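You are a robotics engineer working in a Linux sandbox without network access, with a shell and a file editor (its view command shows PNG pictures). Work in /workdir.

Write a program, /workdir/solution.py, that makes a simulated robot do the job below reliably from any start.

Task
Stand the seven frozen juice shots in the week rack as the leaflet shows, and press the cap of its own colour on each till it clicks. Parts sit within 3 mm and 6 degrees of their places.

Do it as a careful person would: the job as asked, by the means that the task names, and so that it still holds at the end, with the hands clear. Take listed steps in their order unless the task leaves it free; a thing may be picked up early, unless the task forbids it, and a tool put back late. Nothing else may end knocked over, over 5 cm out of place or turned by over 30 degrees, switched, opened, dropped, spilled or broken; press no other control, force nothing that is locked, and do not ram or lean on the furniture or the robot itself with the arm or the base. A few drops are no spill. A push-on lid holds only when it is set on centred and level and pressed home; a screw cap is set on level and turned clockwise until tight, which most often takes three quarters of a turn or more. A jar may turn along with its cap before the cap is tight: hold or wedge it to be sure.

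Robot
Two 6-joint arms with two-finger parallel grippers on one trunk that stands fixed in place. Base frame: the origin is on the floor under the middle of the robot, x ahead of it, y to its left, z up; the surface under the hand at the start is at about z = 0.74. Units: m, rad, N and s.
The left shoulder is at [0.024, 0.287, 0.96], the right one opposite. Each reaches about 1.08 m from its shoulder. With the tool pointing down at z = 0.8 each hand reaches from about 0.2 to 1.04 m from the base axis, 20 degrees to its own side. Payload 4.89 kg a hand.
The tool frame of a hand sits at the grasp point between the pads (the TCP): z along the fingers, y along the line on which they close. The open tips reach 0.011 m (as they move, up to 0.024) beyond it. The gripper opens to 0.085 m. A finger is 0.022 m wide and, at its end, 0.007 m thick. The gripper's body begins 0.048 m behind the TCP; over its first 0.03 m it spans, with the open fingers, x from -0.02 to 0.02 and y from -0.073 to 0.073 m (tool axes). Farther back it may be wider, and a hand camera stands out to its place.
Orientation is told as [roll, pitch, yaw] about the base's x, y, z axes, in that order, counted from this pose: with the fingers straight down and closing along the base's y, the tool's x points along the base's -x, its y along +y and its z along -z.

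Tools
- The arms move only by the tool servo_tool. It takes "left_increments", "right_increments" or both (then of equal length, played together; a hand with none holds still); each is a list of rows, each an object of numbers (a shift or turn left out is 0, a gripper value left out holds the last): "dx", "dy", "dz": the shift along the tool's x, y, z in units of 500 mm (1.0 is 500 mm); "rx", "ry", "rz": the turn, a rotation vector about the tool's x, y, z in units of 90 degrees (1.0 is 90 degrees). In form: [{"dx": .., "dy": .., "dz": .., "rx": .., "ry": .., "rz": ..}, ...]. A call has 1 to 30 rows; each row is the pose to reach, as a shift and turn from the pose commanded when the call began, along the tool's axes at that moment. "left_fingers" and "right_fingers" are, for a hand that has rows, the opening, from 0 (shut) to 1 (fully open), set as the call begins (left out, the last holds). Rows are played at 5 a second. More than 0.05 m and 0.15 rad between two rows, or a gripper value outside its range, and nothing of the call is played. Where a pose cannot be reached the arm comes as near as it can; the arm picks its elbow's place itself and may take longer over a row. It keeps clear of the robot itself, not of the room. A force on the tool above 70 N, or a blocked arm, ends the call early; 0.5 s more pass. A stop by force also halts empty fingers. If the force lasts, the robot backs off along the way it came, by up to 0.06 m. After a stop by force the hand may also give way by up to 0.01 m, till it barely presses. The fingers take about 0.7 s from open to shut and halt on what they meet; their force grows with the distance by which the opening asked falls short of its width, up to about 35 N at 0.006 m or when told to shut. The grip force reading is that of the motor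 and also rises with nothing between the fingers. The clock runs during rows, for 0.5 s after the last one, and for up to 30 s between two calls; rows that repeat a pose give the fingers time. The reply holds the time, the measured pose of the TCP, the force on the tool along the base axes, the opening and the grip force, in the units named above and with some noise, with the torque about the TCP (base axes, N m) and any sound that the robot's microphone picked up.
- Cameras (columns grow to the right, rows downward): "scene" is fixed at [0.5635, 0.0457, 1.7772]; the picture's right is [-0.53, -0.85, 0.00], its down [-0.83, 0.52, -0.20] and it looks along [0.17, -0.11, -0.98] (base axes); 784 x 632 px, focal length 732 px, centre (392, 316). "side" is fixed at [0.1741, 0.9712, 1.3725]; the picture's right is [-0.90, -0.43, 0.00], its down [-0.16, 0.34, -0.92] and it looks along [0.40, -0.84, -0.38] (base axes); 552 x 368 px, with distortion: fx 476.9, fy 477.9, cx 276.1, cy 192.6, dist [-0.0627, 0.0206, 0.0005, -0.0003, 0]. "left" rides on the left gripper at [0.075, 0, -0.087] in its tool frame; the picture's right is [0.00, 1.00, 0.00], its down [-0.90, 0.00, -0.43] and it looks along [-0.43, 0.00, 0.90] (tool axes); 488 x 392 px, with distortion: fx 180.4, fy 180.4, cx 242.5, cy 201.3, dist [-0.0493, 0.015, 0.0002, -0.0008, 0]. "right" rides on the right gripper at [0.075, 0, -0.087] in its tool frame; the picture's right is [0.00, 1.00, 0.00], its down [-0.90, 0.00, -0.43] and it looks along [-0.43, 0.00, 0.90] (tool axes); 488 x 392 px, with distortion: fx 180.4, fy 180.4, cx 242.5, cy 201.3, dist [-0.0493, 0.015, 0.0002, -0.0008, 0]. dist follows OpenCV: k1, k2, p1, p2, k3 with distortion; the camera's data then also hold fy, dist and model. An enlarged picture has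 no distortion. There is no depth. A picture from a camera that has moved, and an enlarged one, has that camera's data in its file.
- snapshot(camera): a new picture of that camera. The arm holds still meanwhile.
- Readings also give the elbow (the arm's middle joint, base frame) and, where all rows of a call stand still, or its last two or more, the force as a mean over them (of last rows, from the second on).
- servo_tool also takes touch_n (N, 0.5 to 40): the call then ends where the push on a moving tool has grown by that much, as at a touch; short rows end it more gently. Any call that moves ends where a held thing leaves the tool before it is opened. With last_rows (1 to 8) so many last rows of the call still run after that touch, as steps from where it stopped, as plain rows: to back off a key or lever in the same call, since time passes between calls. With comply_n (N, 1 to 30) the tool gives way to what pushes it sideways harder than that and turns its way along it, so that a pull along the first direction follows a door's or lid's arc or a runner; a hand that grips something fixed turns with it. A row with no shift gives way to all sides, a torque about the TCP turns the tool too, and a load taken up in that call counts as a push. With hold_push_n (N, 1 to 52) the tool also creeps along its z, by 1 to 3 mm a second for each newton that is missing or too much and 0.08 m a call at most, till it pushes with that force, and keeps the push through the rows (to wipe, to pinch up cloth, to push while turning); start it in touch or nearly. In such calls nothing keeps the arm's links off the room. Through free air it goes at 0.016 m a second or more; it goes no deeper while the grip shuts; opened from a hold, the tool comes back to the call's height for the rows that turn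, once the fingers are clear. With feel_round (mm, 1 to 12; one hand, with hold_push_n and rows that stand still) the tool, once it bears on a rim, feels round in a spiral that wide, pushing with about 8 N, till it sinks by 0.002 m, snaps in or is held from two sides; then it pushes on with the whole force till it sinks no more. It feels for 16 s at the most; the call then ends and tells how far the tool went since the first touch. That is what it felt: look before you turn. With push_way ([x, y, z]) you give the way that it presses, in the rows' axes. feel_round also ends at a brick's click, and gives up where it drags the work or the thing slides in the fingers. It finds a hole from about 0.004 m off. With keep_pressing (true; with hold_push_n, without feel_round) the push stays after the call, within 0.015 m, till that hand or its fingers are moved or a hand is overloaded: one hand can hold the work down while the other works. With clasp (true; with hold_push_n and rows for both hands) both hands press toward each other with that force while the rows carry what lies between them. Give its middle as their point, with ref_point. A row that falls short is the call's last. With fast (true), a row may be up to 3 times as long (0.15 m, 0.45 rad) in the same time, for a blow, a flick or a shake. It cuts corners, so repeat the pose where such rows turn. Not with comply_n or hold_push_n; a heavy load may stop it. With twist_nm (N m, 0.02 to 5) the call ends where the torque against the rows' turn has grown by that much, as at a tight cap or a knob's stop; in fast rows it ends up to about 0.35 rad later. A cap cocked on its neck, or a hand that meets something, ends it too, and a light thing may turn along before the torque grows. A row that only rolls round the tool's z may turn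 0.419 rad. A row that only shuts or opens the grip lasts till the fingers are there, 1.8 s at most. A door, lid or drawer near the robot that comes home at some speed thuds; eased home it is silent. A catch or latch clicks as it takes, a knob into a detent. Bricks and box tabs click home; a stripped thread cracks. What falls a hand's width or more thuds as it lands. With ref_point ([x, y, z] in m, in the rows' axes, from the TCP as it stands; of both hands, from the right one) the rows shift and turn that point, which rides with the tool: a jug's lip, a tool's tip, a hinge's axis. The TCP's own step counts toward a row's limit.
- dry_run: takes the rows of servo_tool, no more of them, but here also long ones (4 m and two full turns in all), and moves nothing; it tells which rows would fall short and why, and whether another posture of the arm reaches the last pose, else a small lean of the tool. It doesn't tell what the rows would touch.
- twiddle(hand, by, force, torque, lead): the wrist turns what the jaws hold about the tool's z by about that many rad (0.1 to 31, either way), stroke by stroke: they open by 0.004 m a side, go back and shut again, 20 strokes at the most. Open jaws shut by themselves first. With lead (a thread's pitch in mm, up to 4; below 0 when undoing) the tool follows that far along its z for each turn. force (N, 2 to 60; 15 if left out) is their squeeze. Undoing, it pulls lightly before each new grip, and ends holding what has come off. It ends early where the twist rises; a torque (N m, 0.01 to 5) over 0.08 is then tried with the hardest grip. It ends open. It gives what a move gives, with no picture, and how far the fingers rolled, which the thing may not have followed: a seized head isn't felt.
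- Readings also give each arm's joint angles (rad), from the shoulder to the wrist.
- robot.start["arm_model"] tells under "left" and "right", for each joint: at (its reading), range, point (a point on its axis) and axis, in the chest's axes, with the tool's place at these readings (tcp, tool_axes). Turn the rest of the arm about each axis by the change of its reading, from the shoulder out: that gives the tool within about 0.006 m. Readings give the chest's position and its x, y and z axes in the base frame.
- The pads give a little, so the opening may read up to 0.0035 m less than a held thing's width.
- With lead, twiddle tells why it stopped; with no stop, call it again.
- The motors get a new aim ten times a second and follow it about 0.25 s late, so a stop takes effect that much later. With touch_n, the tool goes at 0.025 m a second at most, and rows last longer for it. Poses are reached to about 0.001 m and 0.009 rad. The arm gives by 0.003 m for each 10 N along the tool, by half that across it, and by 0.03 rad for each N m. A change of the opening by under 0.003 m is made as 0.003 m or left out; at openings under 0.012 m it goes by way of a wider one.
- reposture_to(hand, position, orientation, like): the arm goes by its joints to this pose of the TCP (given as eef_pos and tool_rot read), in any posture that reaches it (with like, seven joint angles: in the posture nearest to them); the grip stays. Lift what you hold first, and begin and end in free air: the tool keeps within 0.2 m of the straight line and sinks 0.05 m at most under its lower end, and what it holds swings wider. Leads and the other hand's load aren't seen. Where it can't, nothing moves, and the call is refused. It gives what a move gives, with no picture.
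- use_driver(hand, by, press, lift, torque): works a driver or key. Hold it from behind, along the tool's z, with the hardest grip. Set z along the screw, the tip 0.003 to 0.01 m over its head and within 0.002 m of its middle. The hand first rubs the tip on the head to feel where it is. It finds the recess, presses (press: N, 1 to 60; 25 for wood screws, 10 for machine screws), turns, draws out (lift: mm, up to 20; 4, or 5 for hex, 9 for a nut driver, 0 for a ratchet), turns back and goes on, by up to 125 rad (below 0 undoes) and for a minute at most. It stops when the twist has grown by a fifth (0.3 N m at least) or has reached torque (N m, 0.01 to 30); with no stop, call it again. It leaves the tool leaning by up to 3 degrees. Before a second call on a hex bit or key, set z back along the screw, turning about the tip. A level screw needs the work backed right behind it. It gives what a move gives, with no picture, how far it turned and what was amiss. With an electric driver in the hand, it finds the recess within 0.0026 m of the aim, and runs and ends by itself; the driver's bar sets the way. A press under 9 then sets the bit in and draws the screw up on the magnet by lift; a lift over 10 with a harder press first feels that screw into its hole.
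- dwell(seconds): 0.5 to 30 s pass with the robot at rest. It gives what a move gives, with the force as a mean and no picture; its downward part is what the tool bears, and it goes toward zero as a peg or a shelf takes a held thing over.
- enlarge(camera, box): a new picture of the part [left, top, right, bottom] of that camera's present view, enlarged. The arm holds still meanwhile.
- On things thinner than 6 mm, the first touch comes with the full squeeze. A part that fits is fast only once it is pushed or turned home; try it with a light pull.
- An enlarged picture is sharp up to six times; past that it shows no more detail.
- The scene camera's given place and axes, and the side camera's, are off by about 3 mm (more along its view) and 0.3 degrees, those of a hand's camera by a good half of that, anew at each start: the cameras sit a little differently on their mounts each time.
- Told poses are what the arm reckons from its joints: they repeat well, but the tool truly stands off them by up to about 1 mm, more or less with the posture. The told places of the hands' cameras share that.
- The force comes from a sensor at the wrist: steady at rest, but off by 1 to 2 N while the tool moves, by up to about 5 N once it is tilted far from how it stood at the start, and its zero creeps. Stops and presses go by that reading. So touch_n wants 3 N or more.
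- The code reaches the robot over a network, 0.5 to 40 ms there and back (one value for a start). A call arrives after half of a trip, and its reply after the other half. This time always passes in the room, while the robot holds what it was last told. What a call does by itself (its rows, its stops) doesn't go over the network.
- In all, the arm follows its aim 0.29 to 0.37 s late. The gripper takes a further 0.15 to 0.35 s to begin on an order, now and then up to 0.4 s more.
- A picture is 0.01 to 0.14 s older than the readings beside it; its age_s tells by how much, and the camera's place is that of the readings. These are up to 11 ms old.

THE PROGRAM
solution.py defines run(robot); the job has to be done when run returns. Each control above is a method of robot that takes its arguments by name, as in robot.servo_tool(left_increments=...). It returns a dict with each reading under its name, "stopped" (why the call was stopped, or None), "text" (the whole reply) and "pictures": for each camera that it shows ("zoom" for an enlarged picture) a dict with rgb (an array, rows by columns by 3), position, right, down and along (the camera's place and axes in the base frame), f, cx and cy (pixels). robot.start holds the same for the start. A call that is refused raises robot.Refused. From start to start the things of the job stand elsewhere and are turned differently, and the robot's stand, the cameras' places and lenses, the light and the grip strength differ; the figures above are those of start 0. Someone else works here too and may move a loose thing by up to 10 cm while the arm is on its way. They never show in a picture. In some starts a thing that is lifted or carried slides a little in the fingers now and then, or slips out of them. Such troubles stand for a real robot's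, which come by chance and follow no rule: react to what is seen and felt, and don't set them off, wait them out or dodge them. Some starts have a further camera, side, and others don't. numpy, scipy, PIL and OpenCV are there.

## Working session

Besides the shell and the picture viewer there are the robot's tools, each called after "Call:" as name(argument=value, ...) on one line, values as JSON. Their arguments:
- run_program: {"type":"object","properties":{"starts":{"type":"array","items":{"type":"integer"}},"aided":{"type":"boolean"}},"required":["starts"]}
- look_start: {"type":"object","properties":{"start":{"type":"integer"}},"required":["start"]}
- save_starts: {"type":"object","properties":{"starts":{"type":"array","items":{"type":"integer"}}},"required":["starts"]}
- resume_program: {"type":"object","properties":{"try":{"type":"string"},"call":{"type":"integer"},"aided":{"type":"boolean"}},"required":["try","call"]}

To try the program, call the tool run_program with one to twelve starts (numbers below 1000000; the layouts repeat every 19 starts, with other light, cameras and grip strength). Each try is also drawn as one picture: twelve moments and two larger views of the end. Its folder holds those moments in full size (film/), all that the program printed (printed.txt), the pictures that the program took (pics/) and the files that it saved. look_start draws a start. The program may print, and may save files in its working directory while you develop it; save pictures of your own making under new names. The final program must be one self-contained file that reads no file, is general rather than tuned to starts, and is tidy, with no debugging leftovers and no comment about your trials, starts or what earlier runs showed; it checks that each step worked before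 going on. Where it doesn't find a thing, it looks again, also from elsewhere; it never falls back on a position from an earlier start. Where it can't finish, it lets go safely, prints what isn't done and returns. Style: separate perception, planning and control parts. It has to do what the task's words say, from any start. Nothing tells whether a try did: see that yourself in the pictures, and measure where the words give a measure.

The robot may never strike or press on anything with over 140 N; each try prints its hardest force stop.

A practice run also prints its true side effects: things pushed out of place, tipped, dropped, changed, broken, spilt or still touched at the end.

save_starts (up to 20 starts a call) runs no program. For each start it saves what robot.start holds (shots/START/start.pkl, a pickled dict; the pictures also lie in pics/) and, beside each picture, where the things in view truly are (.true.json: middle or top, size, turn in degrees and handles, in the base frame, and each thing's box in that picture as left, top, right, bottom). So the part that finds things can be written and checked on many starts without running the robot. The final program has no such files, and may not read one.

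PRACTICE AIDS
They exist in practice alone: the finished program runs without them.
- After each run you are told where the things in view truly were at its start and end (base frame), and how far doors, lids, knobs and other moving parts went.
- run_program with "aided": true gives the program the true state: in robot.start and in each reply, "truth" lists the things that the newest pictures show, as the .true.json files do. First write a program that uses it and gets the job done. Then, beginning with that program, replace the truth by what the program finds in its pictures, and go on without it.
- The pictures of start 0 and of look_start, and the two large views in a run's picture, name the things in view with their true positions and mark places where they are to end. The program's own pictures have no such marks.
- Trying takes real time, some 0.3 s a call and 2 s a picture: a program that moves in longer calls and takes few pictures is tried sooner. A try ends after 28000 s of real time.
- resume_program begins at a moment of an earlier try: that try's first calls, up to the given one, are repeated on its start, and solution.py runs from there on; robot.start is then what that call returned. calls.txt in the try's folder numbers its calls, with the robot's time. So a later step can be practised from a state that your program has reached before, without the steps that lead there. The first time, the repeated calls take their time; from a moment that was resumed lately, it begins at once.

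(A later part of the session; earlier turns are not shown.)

```bash
cd /workdir && sed -n 420,833p dev/p2_see.py
```

```text
    tones += TONES["white"][1] - tones[tones.min(1).argmax()]
    misses = np.array([[colour_miss(tone, CAP, colour) for colour in TONES] for tone in tones])
    holes, colours = optimize.linear_sum_assignment(misses)
    return [list(TONES)[i] for i in colours] if misses[holes, colours].max() < 0.3 else None


def rack_top(spacing):
    return polygon(np.column_stack([RACK_HALF * CORNERS, np.full(4, RACK_TOP)]), spacing)


def rim(middle, count):
    return arc(middle, *np.eye(3)[:2], HOLE_RADIUS, 0.0, 2 * np.pi, count)


def fit_rack(view, rack, hidden):
    """The rack near where it is thought to be, and its support."""
    pixel = view.pixel_size(rack.to_base((0, 0), RACK_TOP))
    spacing = np.clip(12 * pixel, 0.006, 0.012)
    top = rack_top(spacing)
    outward = np.cross(top[:, 1] - top[:, 0], UP)[:, :2]
    facing = ((rack.to_local(view.origin) - top[:, 0, :2]) * outward).sum(1) > 0
    rims = [rim(np.append(hole, RACK_TOP), round(0.14 / spacing)) for hole in HOLES]
    strokes = np.concatenate([top, top[facing] - (RACK_TOP - TABLE) * UP, *rims])
    middles = strokes.mean(1)
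    shown = view.sample(hidden, rack.to_base(middles[:, :2], middles[:, 2]), outside=1.0) < 0.5
    if shown.sum() < 20:
        return rack, 0.0
    return fit_frame(view, strokes[shown], rack, (0.016, 0.016, 0.064),
                     np.clip(4 * pixel, 0.002, 0.004), hidden)[0]


def rack_guesses(view, hidden):
    """Frames, each both ways round, at which a wide view shows something like the rack."""
    guesses = fit_frame(view, rack_top(0.04), Frame(0.75, 0.0, 0.0), (0.3, 0.4, np.pi / 2),
                        0.012, hidden, keep=10)
    return [replace(guess, yaw=guess.yaw + turn) for guess, _ in guesses for turn in (0.0, np.pi)]


def find_rack(view, leaflet):
    """The empty rack, and its support."""
    hidden = view.cover(leaflet_hull(leaflet))
    return best_of(fit_rack(view, guess, hidden) for guess in rack_guesses(view, hidden))


def fit_hole(view, middle, hidden):
    """The middle of a hole, close to where it is thought to be, and its rim's support."""
    xy, support = fit(view, lambda xy: rim(xy @ np.eye(2, 3) + RACK_TOP * UP, 32), middle[:2],
                      (0.006, 0.006), 0.001, hidden, finest=0.0001)[0]
    return np.append(xy, middle[2]), support


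# ---- Bottles and caps ----------------------------------------------------------------

def sight_parts(view, hidden):
    """Places in a wide view that may hold a part: for each, the likeliest bottle and cap."""
    sightings, things = [], view.off_table * (1 - hidden)
    for kind in (CAP, BOTTLE):
        for xy, support in fit(view, standing(kind, view, TABLE, 1), *SEARCH_AREA, 0.004, hidden,
                               keep=200, finest=0.0005):
            if support < 0.4:
                break
            part = Part(kind, None, np.append(xy, TABLE))
            table, plain = table_tone(view, part)
            tone, uneven = part_tone(view, part, table)
            rays = np.stack([part.ring(radius, HEIGHT[kind] / 2)
                             for radius in np.arange(0.04, 0.1, 0.002)])
            enclosed = view.sample(things, rays, outside=1.0).max(0).mean()
            merit = (support - 0.4 * (1 - plain) - max(enclosed - 0.7, 0.0)
                     - (3 * uneven if kind == CAP else 0.0))
            sightings.append((merit, part, tone))
    sites = []
    for merit, part, tone in sorted(sightings, key=lambda sighting: -sighting[0]):
        way = unit(part.middle - view.origin)
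        for first, site in sites:
            if np.linalg.norm(np.cross(first.middle - view.origin, way)) < 0.024:
                site.setdefault(part.kind, (merit, part, tone))
                break
        else:
            sites.append((part, {part.kind: (merit, part, tone)}))
    return sites


def name_parts(sites, wanted, known):
    """Gives each wanted (kind, colour) the site that suits it, where there is one.

    The known parts, by their keys, rather keep their names, and are given as they are known.
    """
    costs, parts = np.full((len(wanted), len(sites) + len(wanted)), -LEAST_MERIT), {}
    for (i, key), (j, site) in itertools.product(enumerate(wanted), enumerate(sites)):
        if key[0] in site:
            merit, part, tone = site[key[0]]
            stays = key in known and distance(known[key].foot, part.foot) < 0.01
            costs[i, j] = 1.5 * colour_miss(tone, *key) - merit - 0.25 * stays
            parts[i, j] = known[key] if stays else replace(part, colour=key[1])
    return [parts[pair] for pair in zip(*optimize.linear_sum_assignment(costs)) if pair in parts]


def fit_standing(view, part, span, hidden):
    """Fits (a part and its support) of a part with an upright axis, within span of its place."""
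    return [(replace(part, base=np.append(xy, part.base[2])), support)
            for xy, support in fit(view, standing(part.kind, view, part.foot[2], 3), part.base[:2],
                                   (span, span), 0.0015, hidden, keep=5)]


def fit_lying(view, part, span, turn, hidden):
    """Fits of a part on its side, within span and turn of how it is thought to lie."""
    half, lever = HEIGHT[part.kind] / 2, max(HEIGHT[part.kind] / 2, RADIUS[part.kind])

    def base_and_axis(values):
        axis = heading(values[..., 2] / lever)
        return values * (1, 1, 0) + part.middle[2] * UP - half * axis, axis

    def outline(detail):
        return lambda values: part_outline(part.kind, *base_and_axis(values), view.origin, detail)

    guesses = fit(view, outline(1), (*part.middle[:2], lever * bearing(part.axis)),
                  (span, span, lever * turn), 0.004, hidden, keep=8, finest=0.001)
    fits = [fit(view, outline(3), guess, np.full(3, 0.003), 0.0015, hidden, keep=1)[0]
            for guess, _ in guesses]
    return [(Part(*part.key, *base_and_axis(values)), support) for values, support in fits]


def fit_held(view, part):
    """A part between the fingers, near where it is thought to be, and its support."""
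    ray, closing = unit(part.middle - view.origin), view.tool[:, 1]
    ways = np.array([unit(np.cross(ray, closing)), closing, 3 * ray])

    def outline(values):
        return part_outline(part.kind, part.base + values @ ways, part.axis, view.origin, 3)

    values, support = fit(view, outline, np.zeros(3), (0.007, 0.001, 0.002), 0.001,
                          finest=0.0001)[0]
    return replace(part, base=part.base + (values * (1, 1, 0.6)) @ ways), support


def orient_cap(view, cap, hidden):
    """The cap with its axis toward its closed face, told by the face that the camera sees."""
    if (view.origin - cap.middle) @ cap.axis < 0:
        cap = cap.flipped()
    bores = np.stack([polygon(cap.ring(CAP_BORE + offset, HEIGHT[CAP], 24), 1.0)
                      for offset in (-0.0005, 0.0, 0.0005)])
    hollow = view.support(bores, 0.0003 / view.pixel_size(cap.middle), hidden).max() > 0.52
    return cap.flipped() if hollow else cap


def orient_bottle(view, bottle, hidden):
    """A lying bottle with its axis toward the end at which its neck shows."""
    def neck(part):
        beside = unit(np.cross(part.axis, view.origin - part.base))
        middles = part.base + NECK_SIDE[:, 1:] * part.axis
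        sides = [middles + side * NECK_SIDE[:, :1] * beside for side in (-1, 1)]
        strokes = np.concatenate([*(segment(line[i], line[i + 1], 4) for line in sides
                                    for i in (0, 2)), polygon(part.ring(*NECK_SIDE[-1]), 1.0)[::2]])
        ways = np.array([part.axis, beside])
        return fit(view, lambda shift: strokes + (shift @ ways)[..., None, None, :], (0, 0),
                   (0.002, 0.001), 0.0005, hidden, finest=0.0003)[0][1]

    reversed_ = replace(bottle, base=bottle.base + sum(SIDE_WALL[BOTTLE][1:]) * bottle.axis,
                        axis=-bottle.axis)
    return max((bottle, reversed_), key=neck)


class Label:
    """What the views so far tell about the way that a bottle's label faces."""
    WAYS = np.radians(np.arange(360))

    def __init__(self, colour):
        self.only_print = colour == "white"     # white paper does not show on white juice
        self.votes = np.zeros(360)              # for each way: label (+) or bare bottle (-)

    def observe(self, view, bottle, hidden):
        out = heading(self.WAYS)
        rows = (0.0365, 0.0415) if self.only_print else (0.035, 0.043)
        band, below, above = (
            bottle.base + 0.0178 * out[:, None] + np.linspace(*heights, 9)[:, None] * UP
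            for heights in (rows, (0.028, 0.031), (0.047, 0.050)))
        bare = (view.tones(below) + view.tones(above)).mean(1, keepdims=True) / 2
        change = view.tones(band) - bare
        if self.only_print:
            dark = ndimage.uniform_filter(-change.mean(2), 2).max(1)
            mark = ndimage.grey_closing(dark, 9, mode="wrap") / 0.16
        else:
            mark = np.linalg.norm(change, axis=2).mean(1) / 0.5
        facing = (unit((view.origin - band[:, 0]) * (1, 1, 0)) * out).sum(1)
        covered = view.sample(hidden, np.hstack([below, band, above]), outside=1.0).max(1)
        weight = np.clip(3 * (facing - 0.45), 0, 1) * (1 - covered)
        self.votes += weight * (2 * np.minimum(mark, 1) - 1)

    def turn(self, angle):
        """The bottle was turned, and may have slid too: what is seen from now on counts most."""
        votes = np.roll(np.clip(self.votes, -0.7, 0.7), round(math.degrees(angle)))
        self.votes = ndimage.uniform_filter1d(votes, 17, mode="wrap")

    def likely(self):
        """The ways that the label may face."""
        width = 89 if self.only_print else 103
        merit = width * ndimage.uniform_filter1d(self.votes, width, mode="wrap")
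        return self.WAYS[merit >= merit.max() - 1.5]

    @property
    def way(self):
        return float(np.angle(np.exp(1j * self.likely()).sum()))

    @property
    def doubt(self):
        return np.abs(wrap(self.likely() - self.way)).max()

    def worth(self, sides):
        """For looks from these sides: the chance that they show the label."""
        return np.clip(3 * np.cos(np.subtract.outer(sides, self.likely())) - 0.5, 0, 1).mean(-1)


# ---- The table as a whole ------------------------------------------------------------

def in_working_area(place):
    middle, half = SEARCH_AREA
    return (np.abs(place[:2] - middle) <= half).all()


class Clutter:
    """Where other things stand on the table, as maps of the distance to them."""
    CELL, CORNER, SIZE = 0.004, np.array([0.2, -0.8]), (280, 400)

    def __init__(self, view, known):
        things = cv2.morphologyEx(view.off_table * (1 - known), cv2.MORPH_CLOSE, np.ones((5, 5)))
        things = ndimage.binary_opening(ndimage.binary_fill_holes(things), np.ones((5, 5)))
        cells = self.CORNER + self.CELL * np.moveaxis(np.indices(self.SIZE), 0, -1)
        taken = sum(view.sample(np.float32(things), np.dstack([cells, np.full(self.SIZE, z)]))
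                    for z in (TABLE, TABLE + 0.025)) > 0.5
        _, blobs, stats, middles = cv2.connectedComponentsWithStats(np.uint8(taken))
        areas = stats[:, cv2.CC_STAT_AREA] * self.CELL ** 2
        small = areas < 0.006       # these may be bottles or caps that were not recognised
        places = self.CORNER + self.CELL * middles[small & (areas > 0.0002), ::-1]
        self.small_things = [np.append(xy, TABLE) for xy in places if in_working_area(xy)]
        self._all, self._bulky = (self.CELL * (ndimage.distance_transform_edt(~mask) - 0.5)
                                  for mask in (taken, taken & ~small[blobs]))

    def distance(self, points, bulky_only=False):
        cells = (np.atleast_2d(points)[:, :2] - self.CORNER) / self.CELL
        return ndimage.map_coordinates(self._bulky if bulky_only else self._all, cells.T,
                                       order=1, mode="nearest")


class Bench:
    """What is known of the table: the leaflet, the rack, the parts and the other things."""

    def __init__(self, leaflet, rack, colours):
        self.leaflet, self.rack, self.colours = leaflet, rack, colours
        self.keys = list(itertools.product((BOTTLE, CAP), colours))
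        self.placed = set()     # the keys of the parts that are where they belong
        self.loose = {}         # the other parts whose places are known, by their keys
        self.last_seen = {}     # where each part rested or was lost last
        self.clutter = self.first_clutter = self._overview = None
        self._explained = []    # hulls of the job's own things in the overview

    def seat(self, key, rack=None):
        """A part as it is to stand in the end."""
        kind, colour = key
        hole, z = HOLES[self.colours.index(colour)], HOLE_FLOOR + CAP_SEAT * (kind == CAP)
        return Part(kind, colour, (rack or self.rack).to_base(hole, z))

    @property
    def front(self):
        """The way that the rack's writing faces, and the labels in the leaflet with it."""
        return self.rack.yaw - np.pi / 2

    @property
    def parts(self):
        return [*map(self.seat, self.placed), *self.loose.values()]

    def is_due(self, key):
        """Whether a part has yet to be placed, and can be: a cap needs its bottle."""
        return key not in self.placed and (key[0] == BOTTLE or (BOTTLE, key[1]) in self.placed)

    def survey(self, view):
        """Bring the places up to date from a view of the whole table."""
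        self._follow_rack(view)
        seated = [part_hull(self.seat(key), 0.006) for key in self.placed]
        sites = sight_parts(view, view.cover(leaflet_hull(self.leaflet, 0.005),
                                             rack_hull(self.rack, 0.003), *seated))
        sites = [site for first, site in sites
                 if not self.first_clutter or self.first_clutter.distance(first.base) > 0]
        elusive = {key for key, part in self.loose.items()      # only a close view shows these
                   if part.lying or self.level(part.foot) > TABLE}
        wanted = [key for key in self.keys if key not in self.placed | elusive]
        for part in name_parts(sites, wanted, self.loose):
            self.loose[part.key] = part
            self.last_seen.setdefault(part.key, part.foot)
        self._overview = view
        self._explained = [leaflet_hull(self.leaflet, 0.012), rack_hull(self.rack, 0.008), *seated]
        self._explain(*self.loose.values())
        self.first_clutter = self.first_clutter or self.clutter

    def _follow_rack(self, view):
        """Take up a move of the rack, where the view leaves no doubt about one."""
        def fitted(rack):
            seated = [part_hull(self.seat(key, rack), 0.003) for key in self.placed]
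            return fit_rack(view, rack, view.cover(leaflet, *seated))

        def moved_by(rack):
            return distance(rack_hull(rack), rack_hull(self.rack))

        leaflet = leaflet_hull(self.leaflet)
        guesses = [guess for guess in rack_guesses(view, view.cover(leaflet))
                   if moved_by(guess).mean() < 0.13]
        rack, support = best_of(map(fitted, [self.rack, *guesses]))
        if support > MOVED_RACK_SUPPORT and moved_by(rack).max() > 0.008:
            self.rack = rack

    def _explain(self, *parts):
        self._explained += [part_hull(part, 0.008) for part in parts]
        self.clutter = Clutter(self._overview, self._overview.cover(*self._explained))

    def note(self, part):
        """The part was seen, or set down, at this place."""
        self.loose[part.key], self.last_seen[part.key] = part, part.foot
        self._explain(part)

    def level(self, point):
        """The height of the surface at a place."""
        return RACK_TOP if (np.abs(self.rack.to_local(point)) < RACK_HALF).all() else TABLE

    def places_to_search(self, key):
        """Places where a part may rest, each with how far round it to search; likely first."""
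        last = self.last_seen.get(key, self.seat(key).base)
        if key in self.loose:
            yield self.loose[key].foot, KNOWN_SPAN
        things = sorted(self.clutter.small_things, key=lambda place: distance(place, last))
        new = [self.first_clutter.distance(place)[0] > 0 for place in things]
        for place in list(itertools.compress(things, new))[:4]:
            yield place, 0.028
        steps = sorted(itertools.product(range(-2, 3), repeat=2), key=np.linalg.norm)
        for xy in last[:2] + 0.09 * np.array(steps[:13]):
            if in_working_area(xy):
                yield np.append(xy, self.level(xy)), 0.055
        for place in list(itertools.compress(things, np.logical_not(new)))[:4]:
            yield place, 0.028

    def _fits_round(self, view, key, place, span, hidden):
        """Fits of a part on all that may bear it there: table, rack, a hole or its bottle."""
        def fits(foot, span, may_lie=True):
            on_side = Part(*key, foot + (-HEIGHT[key[0]] / 2, 0, RADIUS[key[0]]), heading(0.0))
            return (fit_standing(view, Part(*key, foot), span, hidden)
                    + (fit_lying(view, on_side, span, np.pi, hidden) if may_lie else []))

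        for level in {self.level(place[:2] + span * corner) for corner in (*CORNERS, 0)}:
            yield from (found for found in fits(np.append(place[:2], level), span)
                        if self.level(found[0].middle) == level)
        for colour in self.colours:
            hole, empty = self.seat((BOTTLE, colour)).base, (BOTTLE, colour) not in self.placed
            if np.abs(hole - place)[:2].max() < span + 0.003:
                if empty:
                    yield from fits(hole, 0.004, may_lie=key[0] == CAP)
                elif key == (CAP, colour):
                    yield from fits(self.seat(key).base, 0.004, may_lie=False)

    def hidden(self, view, part, *more):
        """A mask of the fingers, the parts of other colours and any more parts."""
        others = [other for other in self.parts if other.colour != part.colour]
        return view.cover(*(part_hull(other, 0.002) for other in (*others, *more)))

    def recognise(self, view, key, place, span):
        """The part within span of a place, however it stands or lies there, or None."""
        kind, colour = key
        hidden, least = self.hidden(view, Part(*key, place)), LEAST_SUPPORT[kind]
        least += 0.05 * (span > KNOWN_SPAN)
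        fits = [(part, support) for part, support in self._fits_round(view, key, place, span, hidden)
                if support > least and may_have_colour(view, part, hidden)]
        if not fits:
            return None
        part = self.orient(view, best_of(fits)[0])
        if kind == BOTTLE and part.upright:
            before = self.loose.get(key)
            same = before and before.label and distance(before.base, part.base) < 0.006
            part.label = before.label if same else Label(colour)
            part.label.observe(view, part, hidden)
        return part

    def orient(self, view, part):
        """The part the right way round, as its outline alone does not tell its ends apart."""
        if part.kind == CAP:
            return orient_cap(view, part, self.hidden(view, part))
        return orient_bottle(view, part, self.hidden(view, part)) if part.lying else part

    def confirm(self, view, part, span):
        """The part within span of where and how it is thought to rest, or None."""
        hidden = self.hidden(view, part)
        fits = (fit_lying(view, part, span, 0.2, hidden) if part.lying
                else fit_standing(view, part, span, hidden))
        seen, support = best_of(fits)
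        if support < LEAST_SUPPORT[part.kind]:
            return None
        if seen.label and seen.upright:
            seen.label.observe(view, seen, hidden)
        return seen

    def shows_seated(self, view, key):
        """Whether a view of the whole table shows a placed part, or the cap on it, in its seat."""
        top = self.seat((CAP, key[1]) if (CAP, key[1]) in self.placed else key)
        return has_colour(view, top, np.median(view.tones(self.rack.to_base(
            (RACK_HALF + 0.03) * np.vstack([CORNERS, np.eye(2), -np.eye(2)]), TABLE)), 0))

    def find_seat(self, view, held):
        """Where a held part's base has to go, from a view of its hole or bottle, or None."""
        hidden = self.hidden(view, held, held)
        if held.kind == CAP:
            bottle = self.seat((BOTTLE, held.colour))
            bottle, support = best_of(fit_standing(view, bottle, 0.012, hidden))
            return bottle.base + CAP_SEAT * UP if support > LEAST_SUPPORT[BOTTLE] else None
        rack, support = fit_rack(view, self.rack, hidden)
        if support > LEAST_FRAME_SUPPORT:
            self.rack = rack
        hole, support = fit_hole(view, self.seat(held.key).base, hidden)
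        return hole if support > LEAST_HOLE_SUPPORT else None
```

```bash
cd /workdir && cat dev/p3_plan.py
```

```text
# ======================================================================================
# Planning
# ======================================================================================

TRAVEL_TIPS = CLUTTER_TOP + 0.012   # empty fingers travel this high
CARRY_HEIGHT = {BOTTLE: CLUTTER_TOP, CAP: CLUTTER_TOP + 0.02}
MIN_GAP, GOOD_GAP = 0.002, 0.02     # clearance that is needed, and that is liked
PICK_OPENING = {BOTTLE: 0.049, CAP: 0.046}
RELEASE_OPENING = {BOTTLE: 0.043, CAP: 0.038}
LOOK_OPENING = 0.07
YAWS = np.radians(np.arange(-180, 180, 5))
TILTS = np.radians([0, 10, 18, 26, 34, 42])
SWING_TILTS = np.radians([34, 42, 50, 58])
PARK = np.array([0.36, 0.39, 0.95])     # a resting left hand; the right one rests opposite
PARKED_RADIUS = 0.09


def tool_axes(yaw, tilt):
    """Axes of a hand that closes level, its fingers leaning by tilt toward heading yaw."""
    yaw, tilt = np.broadcast_arrays(yaw, tilt)
    ahead, left = heading(yaw), heading(yaw + np.pi / 2)
    along = np.sin(tilt)[..., None] * ahead - np.cos(tilt)[..., None] * UP
    return np.stack([np.cross(left, along), left, along], -1)


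@dataclass
class Pose:
    """One hand pose, or many of them when tcp and yaw are arrays."""
    tcp: np.ndarray
    yaw: float
    tilt: float

    def __getitem__(self, index):
        return Pose(self.tcp[index], self.yaw[index], self.tilt)

    @property
    def axes(self):
        return tool_axes(self.yaw, self.tilt)

    def shifted(self, shift):
        return replace(self, tcp=self.tcp + shift)

    def at_height(self, z):
        return self.shifted(np.multiply.outer(z - self.tcp[..., 2], UP))

    def to_base(self, points):
        return self.tcp[..., None, :] + np.einsum("...ij,nj->...ni", self.axes, points)


class Reach:
    """What one arm can reach in the posture that it starts in, from the arm's model."""

    def __init__(self, model, chest):
        points, axes = np.array(model["point"]) + chest, np.array(model["axis"])
        tcp, across = np.array(model["tcp"]) + chest, axes[1]
        self.base, self.shoulder = np.append(points[0, :2], points[1, 2]), points[1]
        self.offset = (points[5] - self.base) @ across
        self.hand_length = abs((tcp - points[5]) @ axes[6])
        self.wrist_length = abs((tcp - points[5]) @ axes[5])
        self.links = [np.linalg.norm(np.cross(points[j] - points[i], across))
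                      for i, j in ((1, 3), (3, 4))]
        self.mishaps = []       # poses at which something went wrong; plans rather avoid them
        self.park = Pose(PARK * (1, np.sign(self.base[1]), 1), 0.0, 0.0)

    def bearing(self, point):
        return bearing(point - self.base)

    def unwound(self, pose):
        """The pose with its yaw counted so that the wrist stays within its stops."""
        outward = self.bearing(pose.tcp)
        return replace(pose, yaw=outward + wrap(pose.yaw - outward))

    def solve(self, pose):
        """Whether the poses are reached, and the wrist, forearm and elbow there as balls."""
        axes = pose.axes
        wrist = pose.tcp - self.hand_length * axes[..., 2]
        out = distance(wrist[..., :2], self.base[:2])
        swing = self.bearing(wrist) - np.arcsin(np.clip(self.offset / out, -1, 1))
        ahead, across = heading(swing), heading(swing + np.pi / 2)
        link = unit(np.cross(axes[..., 2], across))
        knuckle = wrist - self.wrist_length * link
        forearm_end = knuckle - self.offset * across
        span = forearm_end - self.base
        stretch = np.linalg.norm(span, axis=-1)
        roll = np.arccos(np.clip(-(axes[..., 0] * link).sum(-1), -1, 1))
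        reached = ((stretch < sum(self.links) - 0.012) & ((span * ahead).sum(-1) > 0.1)
                   & (stretch > 0.2) & (roll < math.radians(163))
                   & (np.abs(pose.yaw - swing) < math.radians(170)))
        upper, lower = self.links
        cosine = (upper ** 2 + stretch ** 2 - lower ** 2) / (2 * upper * stretch)
        rise = np.arctan2(span[..., 2], (span * ahead).sum(-1)) + np.arccos(np.clip(cosine, -1, 1))
        elbow = self.base + upper * (np.cos(rise)[..., None] * ahead + np.sin(rise)[..., None] * UP)
        points = np.stack([wrist, knuckle, forearm_end, (forearm_end + elbow) / 2, elbow], -2)
        return reached, points, np.array([0.062, 0.065, 0.06, 0.05, 0.075])

    def hulls(self, pose):
        """The hand and forearm at a pose, as the hulls that hide things from a camera."""
        balls, (_, points, radii) = hand_balls(FULL_OPENING), self.solve(pose)
        joints = ball_hulls(points, radii + 0.015)
        return [*ball_hulls(pose.to_base(balls[:, :3]), balls[:, 3] + 0.004),
                *map(np.vstack, zip(joints, joints[1:]))]


def prism_gap(outside, top, z):
    """Distance to an upright prism, given the level distance to its outline."""
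    above = z - top
    return (np.hypot(np.maximum(outside, 0), np.maximum(above, 0))
            + np.minimum(np.maximum(outside, above), 0))


def box_outside(local, half):
    over = np.abs(local) - half
    return np.linalg.norm(np.maximum(over, 0), axis=-1) + np.minimum(over.max(-1), 0)


class Room:
    """Everything on the bench that the robot has to stay clear of, but for the spared parts."""

    def __init__(self, bench, *spared):
        self.rack, self.leaflet, self.clutter = bench.rack, bench.leaflet, bench.clutter
        self.parts = [part for part in bench.parts if part.key not in spared]
        sideways = [place[1] for place in bench.last_seen.values()]
        self.right_limit = min(-0.56, min(sideways, default=0.0) - 0.09)
        self.left_limit = max(0.55, max(sideways, default=0.0) + 0.22)

    def gap(self, points, bulky_only=False):
        """Distance from each point to the nearest obstacle other than the table top."""
        y, z = points[..., 1], points[..., 2]
        gap = np.minimum(y - self.right_limit, self.left_limit - y)
        gap = np.minimum(gap, self._leaflet_gap(points))
        low = z < CLUTTER_TOP + 0.09
        gap[low] = np.minimum(gap[low], self._table_things_gap(points[low], bulky_only))
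        return gap

    def _leaflet_gap(self, points):
        local, z = self.leaflet.to_local(points), points[..., 2] - TABLE
        sine, cosine = math.sin(LEAFLET_SLOPE), math.cos(LEAFLET_SLOPE)
        front = np.maximum(z * cosine - local[..., 1] * sine, z - LEAFLET_LENGTH * sine)
        board = prism_gap(np.abs(local[..., 0]) - LEAFLET_WIDTH / 2, 0.0, front)
        return np.minimum(board - 0.005, LEAFLET_DEPTH - local[..., 1])

    def _table_things_gap(self, points, bulky_only):
        z = points[:, 2]
        gap = prism_gap(box_outside(self.rack.to_local(points), RACK_HALF), RACK_TOP, z)
        gap = np.minimum(gap, prism_gap(self.clutter.distance(points, bulky_only), CLUTTER_TOP, z))
        for part in self.parts:
            d = points - part.base
            along = d @ part.axis
            out = np.sqrt(np.maximum((d * d).sum(-1) - along ** 2, 0))
            pieces = ((RADIUS[CAP], HEIGHT[CAP]),) if part.kind == CAP else (
                (RADIUS[BOTTLE], SHOULDER), (NECK_RADIUS, HEIGHT[BOTTLE]))
            for radius, top in pieces:
                gap = np.minimum(gap, prism_gap(out - radius, top / 2, np.abs(along - top / 2)))
        return gap

    def clearance(self, reach, pose, balls):
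        """Clearance of hand and arm at the poses; minus infinity where they are not reached."""
        reached, arm, arm_radii = reach.solve(pose)
        points = np.concatenate([pose.to_base(balls[:, :3]), arm], -2)
        radii = np.concatenate([balls[:, 3], arm_radii])
        reached = reached & ((points[..., 2] - radii).min(-1) > TABLE + 0.001)
        clearance = np.full(np.shape(reached), -np.inf)
        points = points[reached]
        other_arm = np.linspace(reach.shoulder, reach.park.tcp, 4)[:, :2] * (1, -1)
        apart = distance(points[..., None, :2], other_arm).min(-1)
        gap = np.minimum(self.gap(points), apart - PARKED_RADIUS)
        clearance[reached] = (gap - radii).min(-1)
        return clearance


def hover(pose, opening):
    """The pose raised, if need be, till the finger tips are at travelling height."""
    tips = finger_tip(opening) * np.cos(pose.tilt) + 0.011 * np.abs(np.sin(pose.tilt))
    return pose.at_height(np.maximum(pose.tcp[..., 2], TRAVEL_TIPS + tips))


def lift_of(part):
    """How far a part is raised for carrying."""
    return CARRY_HEIGHT[part.kind] - part.foot[2]


def station_cost(room, reach, pose, opening, lift=0.0):
    """Cost of working at each pose and rising from it; infinite where that cannot be done."""
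    pose, balls = reach.unwound(pose), hand_balls(opening)
    top = hover(pose.shifted(lift * UP), opening)
    gap = np.minimum(room.clearance(reach, pose, balls), room.clearance(reach, top, balls))
    tight = np.clip(1 - gap / GOOD_GAP, 0, 1)
    cost = 1.5 * tight ** 2 + 0.1 * (pose.yaw - reach.bearing(pose.tcp)) ** 2
    for mishap in reach.mishaps:
        cost += ((distance(pose.tcp[..., :2], mishap.tcp[:2]) < 0.03)
                 & (np.abs(pose.yaw - mishap.yaw) < 0.4))
    return np.where(gap >= MIN_GAP, cost, np.inf)


# ---- Looks ---------------------------------------------------------------------------

def in_sight(room, poses, point):
    """Whether a hand's camera sees the point from each pose, past the hand and the room."""
    ray = unit(np.einsum("ni,nij->nj", point - poses.tcp, poses.axes) - CAMERA)
    right, down, along = CAMERA_AXES @ ray.T
    balls = finger_balls(LOOK_OPENING)
    ways = balls[:, :3] - CAMERA
    apart = np.arccos(ray @ unit(ways).T) - balls[:, 3] / np.linalg.norm(ways, axis=1)
    eyes = poses.to_base(CAMERA[None])
    line = eyes + np.linspace(0, 0.9, 10)[:, None] * (point - eyes)
    return ((np.abs(right) < 0.8 * along) & (down > -0.65 * along) & (down < 0.15 * along)
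            & (apart.min(1) > 0.13) & (room.gap(line, bulky_only=True).min(1) > 0.004))


def plan_look(room, reaches, point, worth, slanting, busy):
    """A hand's side and pose for a look down at a point, or None.

    worth rates the sides from which the camera may look. A slanting look shows upright faces
    better. The busy hand is liked.
    """
    sides, swivels, ranges = (grid.ravel() for grid in np.meshgrid(
        YAWS[::3], np.radians([-80, -40, 0, 40, 80]), (0.17, 0.2) if slanting else (0.09, 0.115)))
    eyes = point * (1, 1, 0) + ranges[:, None] * heading(sides)
    best, least = None, np.inf
    for (side, reach), tilt in itertools.product(reaches.items(), (0.0, 0.3, 0.6)):
        poses = Pose(eyes, sides + np.pi + swivels, tilt)
        poses = hover(poses.shifted(-poses.axes @ CAMERA), LOOK_OPENING)
        costs = 0.5 * np.abs(swivels) + tilt - 5 * worth(sides) + 0.5 * (side != busy)
        fair = np.flatnonzero(in_sight(room, poses, point) & (costs < least))
        costs = costs[fair] + station_cost(room, reach, poses[fair], LOOK_OPENING)
        if costs.min(initial=np.inf) < least:
            best, least = (side, poses[fair[costs.argmin()]]), costs.min()
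    return best


# ---- Picks and places ----------------------------------------------------------------

@dataclass
class Grip:
    """How the pads hold a part that stands: the hand's tilt, and how high they take it."""
    kind: str
    tilt: float
    height: float

    def poses(self, middle, yaws, lean=0.0):
        """The hand on a part with this middle, whose top leans toward the hand's heading."""
        axes = math.cos(lean) * UP + math.sin(lean) * heading(yaws)
        depth = finger_tip(2 * RADIUS[self.kind]) - (0.009 if self.kind == BOTTLE else 0.006)
        held_at = middle + (self.height - HEIGHT[self.kind] / 2) * axes
        tilt = self.tilt - lean
        return Pose(held_at - depth * tool_axes(yaws, tilt)[..., 2], yaws, tilt)


def grips(kind, tilts):
    """The grips for a kind of part, each with a cost: upright and deep ones are best."""
    for tilt in tilts:
        if kind == CAP:
            yield Grip(kind, tilt, 0.0092 + 0.006 * abs(math.sin(tilt))), 2.0 * abs(tilt)
        else:
            for height, cost in ((0.049, 0.0), (0.054, 0.15), (0.058, 0.5)):
                yield Grip(kind, tilt, height), abs(tilt) + cost


@dataclass
class Hop:
    """One pick and place: the hand, its poses at both ends, and the part as it then rests."""
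    side: str
    pick: Pose
    place: Pose
    goal: Part
    cost: float

    @property
    def turn(self):
        return wrap(self.place.yaw - self.pick.yaw)

    def with_goal_of(self, part):
        """The hop with its goal worked out from how the hand holds the part at the pick."""
        held = part.to_tool(self.pick.tcp, self.pick.axes)
        return replace(self, goal=held.to_base(self.place.tcp, self.place.axes))


def cheapest_hop(room, reaches, part, goal, choices):
    """The best hop, or None, among choices of (picks, places, the cost of each such pair)."""
    best = None
    for (picks, places, costs), (side, reach) in itertools.product(choices, reaches.items()):
        least = best.cost if best else np.inf
        if costs.min() >= least:
            continue
        costs = costs + station_cost(room, reach, picks, PICK_OPENING[part.kind],
                                     lift_of(part))[:, None]
        if costs.min() >= least:
            continue
        costs = costs + station_cost(room, reach, places, RELEASE_OPENING[part.kind], lift_of(goal))
        i, j = np.unravel_index(costs.argmin(), costs.shape)
        if costs[i, j] < least:
            best = Hop(side, picks[i], places[j], goal, costs[i, j])
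    return best


def plan_hop(room, reaches, part, foot, turn=None, slack=0.0):
    """The best way to move a standing part to a place, or None.

    turn is the angle by which the part has to turn on the way (None: any will do).
    With slack, a hop may miss that angle, at a cost of slack for each radian.
    """
    goal, miss = part.moved_to(foot), np.abs(wrap(np.subtract.outer(YAWS, YAWS)))
    if turn is None:
        pairing = 0.05 * miss
    else:
        pairing = slack * miss if slack else np.where(miss < 1e-6, 0.0, np.inf)
    choices = [(grip.poses(part.middle, YAWS), grip.poses(goal.middle, YAWS + (turn or 0.0)),
                cost + pairing) for grip, cost in grips(part.kind, TILTS)]
    return cheapest_hop(room, reaches, part, goal, choices)


def plan_swing(room, reaches, part, spot):
    """The best way to set a fallen part on spot a quarter turn nearer to upright, or None."""
    height = HEIGHT[part.kind] / 2 if part.lying else RADIUS[part.kind]
    middle, choices = spot + height * UP, []
    for way in (1, -1):
        for grip, _ in grips(part.kind, way * SWING_TILTS):
            if part.lying:
                yaws = bearing(way * part.axis[None])
                picks, places = (grip.poses(part.middle, yaws, way * np.pi / 2),
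                                 grip.poses(middle, YAWS))
            else:
                picks, places = (grip.poses(part.middle, YAWS),
                                 grip.poses(middle, YAWS, way * np.pi / 2))
            steepest = max(abs(picks.tilt), abs(places.tilt))
            turns = np.abs(wrap(np.subtract.outer(picks.yaw, places.yaw)))
            choices.append((picks, places, 2 * steepest + 10 * grip.height + 0.1 * turns))
    hop = cheapest_hop(room, reaches, part, Part(*part.key, spot), choices)
    return hop and hop.with_goal_of(part)


def plan_shift(room, reaches, part, spot):
    """The best way to lay a lying part on spot with its top toward the robot, or None."""
    goal, choices = part.moved_to(spot), []
    holds = [(0.0, 0.009, 0.0)] if part.kind == BOTTLE else [
        (0.0, 0.006, 0.0), (np.pi / 2, 0.003, 0.3), (np.pi / 2, -0.0095, 0.6)]
    for (across, below, cost), tilt in itertools.product(holds, (*TILTS, *-TILTS[1:])):
        yaws = bearing(part.axis) + across + np.array([0.0, np.pi])
        depth = finger_tip(part.width(heading(yaws[0] + np.pi / 2))) - below
        picks, places = (Pose(middle - depth * tool_axes(ways, tilt)[..., 2], ways, tilt)
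                         for middle, ways in ((part.middle, yaws), (goal.middle, YAWS)))
        askew = np.abs(wrap(bearing(-part.axis) + YAWS - yaws[:, None]))
        choices.append((picks, places, cost + abs(tilt) + 0.3 * askew))
    hop = cheapest_hop(room, reaches, part, goal, choices)
    return hop and hop.with_goal_of(part)


def free_spots(room, near):
    """A few free places on the table that both hands reach: roomy, and near the given point."""
    x, y = np.meshgrid(np.arange(0.48, 0.76, 0.02), np.arange(-0.24, 0.25, 0.02))
    spots = np.column_stack([x.ravel(), y.ravel(), np.full(x.size, TABLE)])
    merits = np.minimum(room.gap(spots + 0.01 * UP), 0.085) - 0.1 * distance(spots, near)
    for _ in range(4):
        spot = spots[merits.argmax()]
        merits[distance(spots, spot) < 0.07] = -np.inf
        yield spot


def first_plan(plans):
    return next(filter(None, plans), None)


def plans_aside(room, reaches, part, near, turn=None):
    """Ways to move a part to a free spot as it rests, a standing one turned by about that angle."""
    return filter(None, (plan_shift(room, reaches, part, spot) if part.lying
                         else plan_hop(room, reaches, part, spot, turn, slack=0.5)
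                         for spot in free_spots(room, near)))


def plan_righting(room, reaches, part):
    """The swing that rights a fallen part, else a hop to where it can be swung, or None."""
    def swing(fallen):
        return first_plan(plan_swing(room, reaches, fallen, spot)
                          for spot in free_spots(room, fallen.base))

    direct = swing(part)
    shifts = [] if direct else list(plans_aside(room, reaches, part, part.base))
    return direct or first_plan(hop for hop in shifts if swing(hop.goal)) or first_plan(shifts)


def plan_seating(room, reaches, part, seat, turn):
    """The hop to the seat if that goes well, else the first of two by way of a free spot."""
    direct = plan_hop(room, reaches, part, seat, turn)
    if direct and direct.cost < 2.0:
        return direct
    first = first_plan(plans_aside(room, reaches, part, (part.base + seat) / 2, turn))
    if not (first and direct):
        return first or direct
    second = plan_hop(room, reaches, first.goal, seat, turn and turn - first.turn)
    return first if second and max(first.cost, second.cost) + 0.8 < direct.cost else direct


def plan_press(room, reaches, part, stroke=np.zeros(3)):
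    """A hand's side and pose whose shut finger tips touch a part's top, or None.

    The hand has room to go on from there by the stroke.
    """
    choices = []
    for (side, reach), tilt in itertools.product(reaches.items(), TILTS):
        lowest = np.array([0.009 if tilt else 0.0, 0.0, finger_tip(0.0)])
        poses = Pose(part.top - tool_axes(YAWS, tilt) @ lowest, YAWS, tilt)
        costs = 2 * tilt + sum(station_cost(room, reach, poses.shifted(share * stroke), 0.0)
                               for share in (0, 1)) / 2
        if part.lying:
            costs += np.abs(heading(YAWS) @ part.axis) * 0.5
        choices.append((costs.min(), side, poses[costs.argmin()]))
    cost, side, pose = min(choices, key=lambda choice: choice[0])
    return (side, pose) if np.isfinite(cost) else None


def roomiest_stroke(room, part):
    """The short level stroke that takes a part farthest from the things that hem it in."""
    strokes = 0.03 * heading(YAWS)
    gaps = room.gap(part_balls(part)[:, :3] + np.linspace(0, strokes, 4)[1:, :, None])
    return strokes[np.minimum(gaps.min(-1), 0.04).sum(0).argmax()]


# ---- Routes --------------------------------------------------------------------------

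def blend(start, end, share):
    """Poses on the straight way from start to end."""
    share = np.asarray(share, float)
    return Pose(start.tcp + share[..., None] * (end.tcp - start.tcp),
                start.yaw + share * (end.yaw - start.yaw),
                start.tilt + share * (end.tilt - start.tilt))


def plan_route(room, reach, start, end, balls):
    """Way points from start to end that keep clear of the room, or None."""
    at_ends = room.clearance(reach, blend(start, end, (0.0, 1.0)), balls)
    margin = min(0.009, max(at_ends[0], 0.0), at_ends[1]) - 0.001

    def is_clear(a, b):
        steps = max(distance(b.tcp, a.tcp) / 0.015, abs(b.yaw - a.yaw) / 0.1, 2)
        between = blend(a, b, np.linspace(0, 1, int(steps) + 2)[1:-1])
        return room.clearance(reach, between, balls).min() >= margin

    def drawn_in(pose, by):
        return pose.shifted(-by * heading(reach.bearing(pose.tcp)))

    if np.isinf(margin):
        return None
    if is_clear(start, end):
        return [end]
    for rise in (0.0, 0.03):
        for out, back in sorted(itertools.product((0.0, 0.06, 0.12, 0.2, 0.3), repeat=2), key=sum):
            first = drawn_in(start, out).shifted(rise * UP)
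            second = drawn_in(end, back).shifted(rise * UP)
            for middle in ([], [replace(first, yaw=end.yaw, tilt=end.tilt)],
                           [replace(second, yaw=start.yaw, tilt=start.tilt)]):
                route = [start, first, *middle, second, end]
                if all(is_clear(a, b) for a, b in zip(route, route[1:])):
                    return route[1:]
    return None
```

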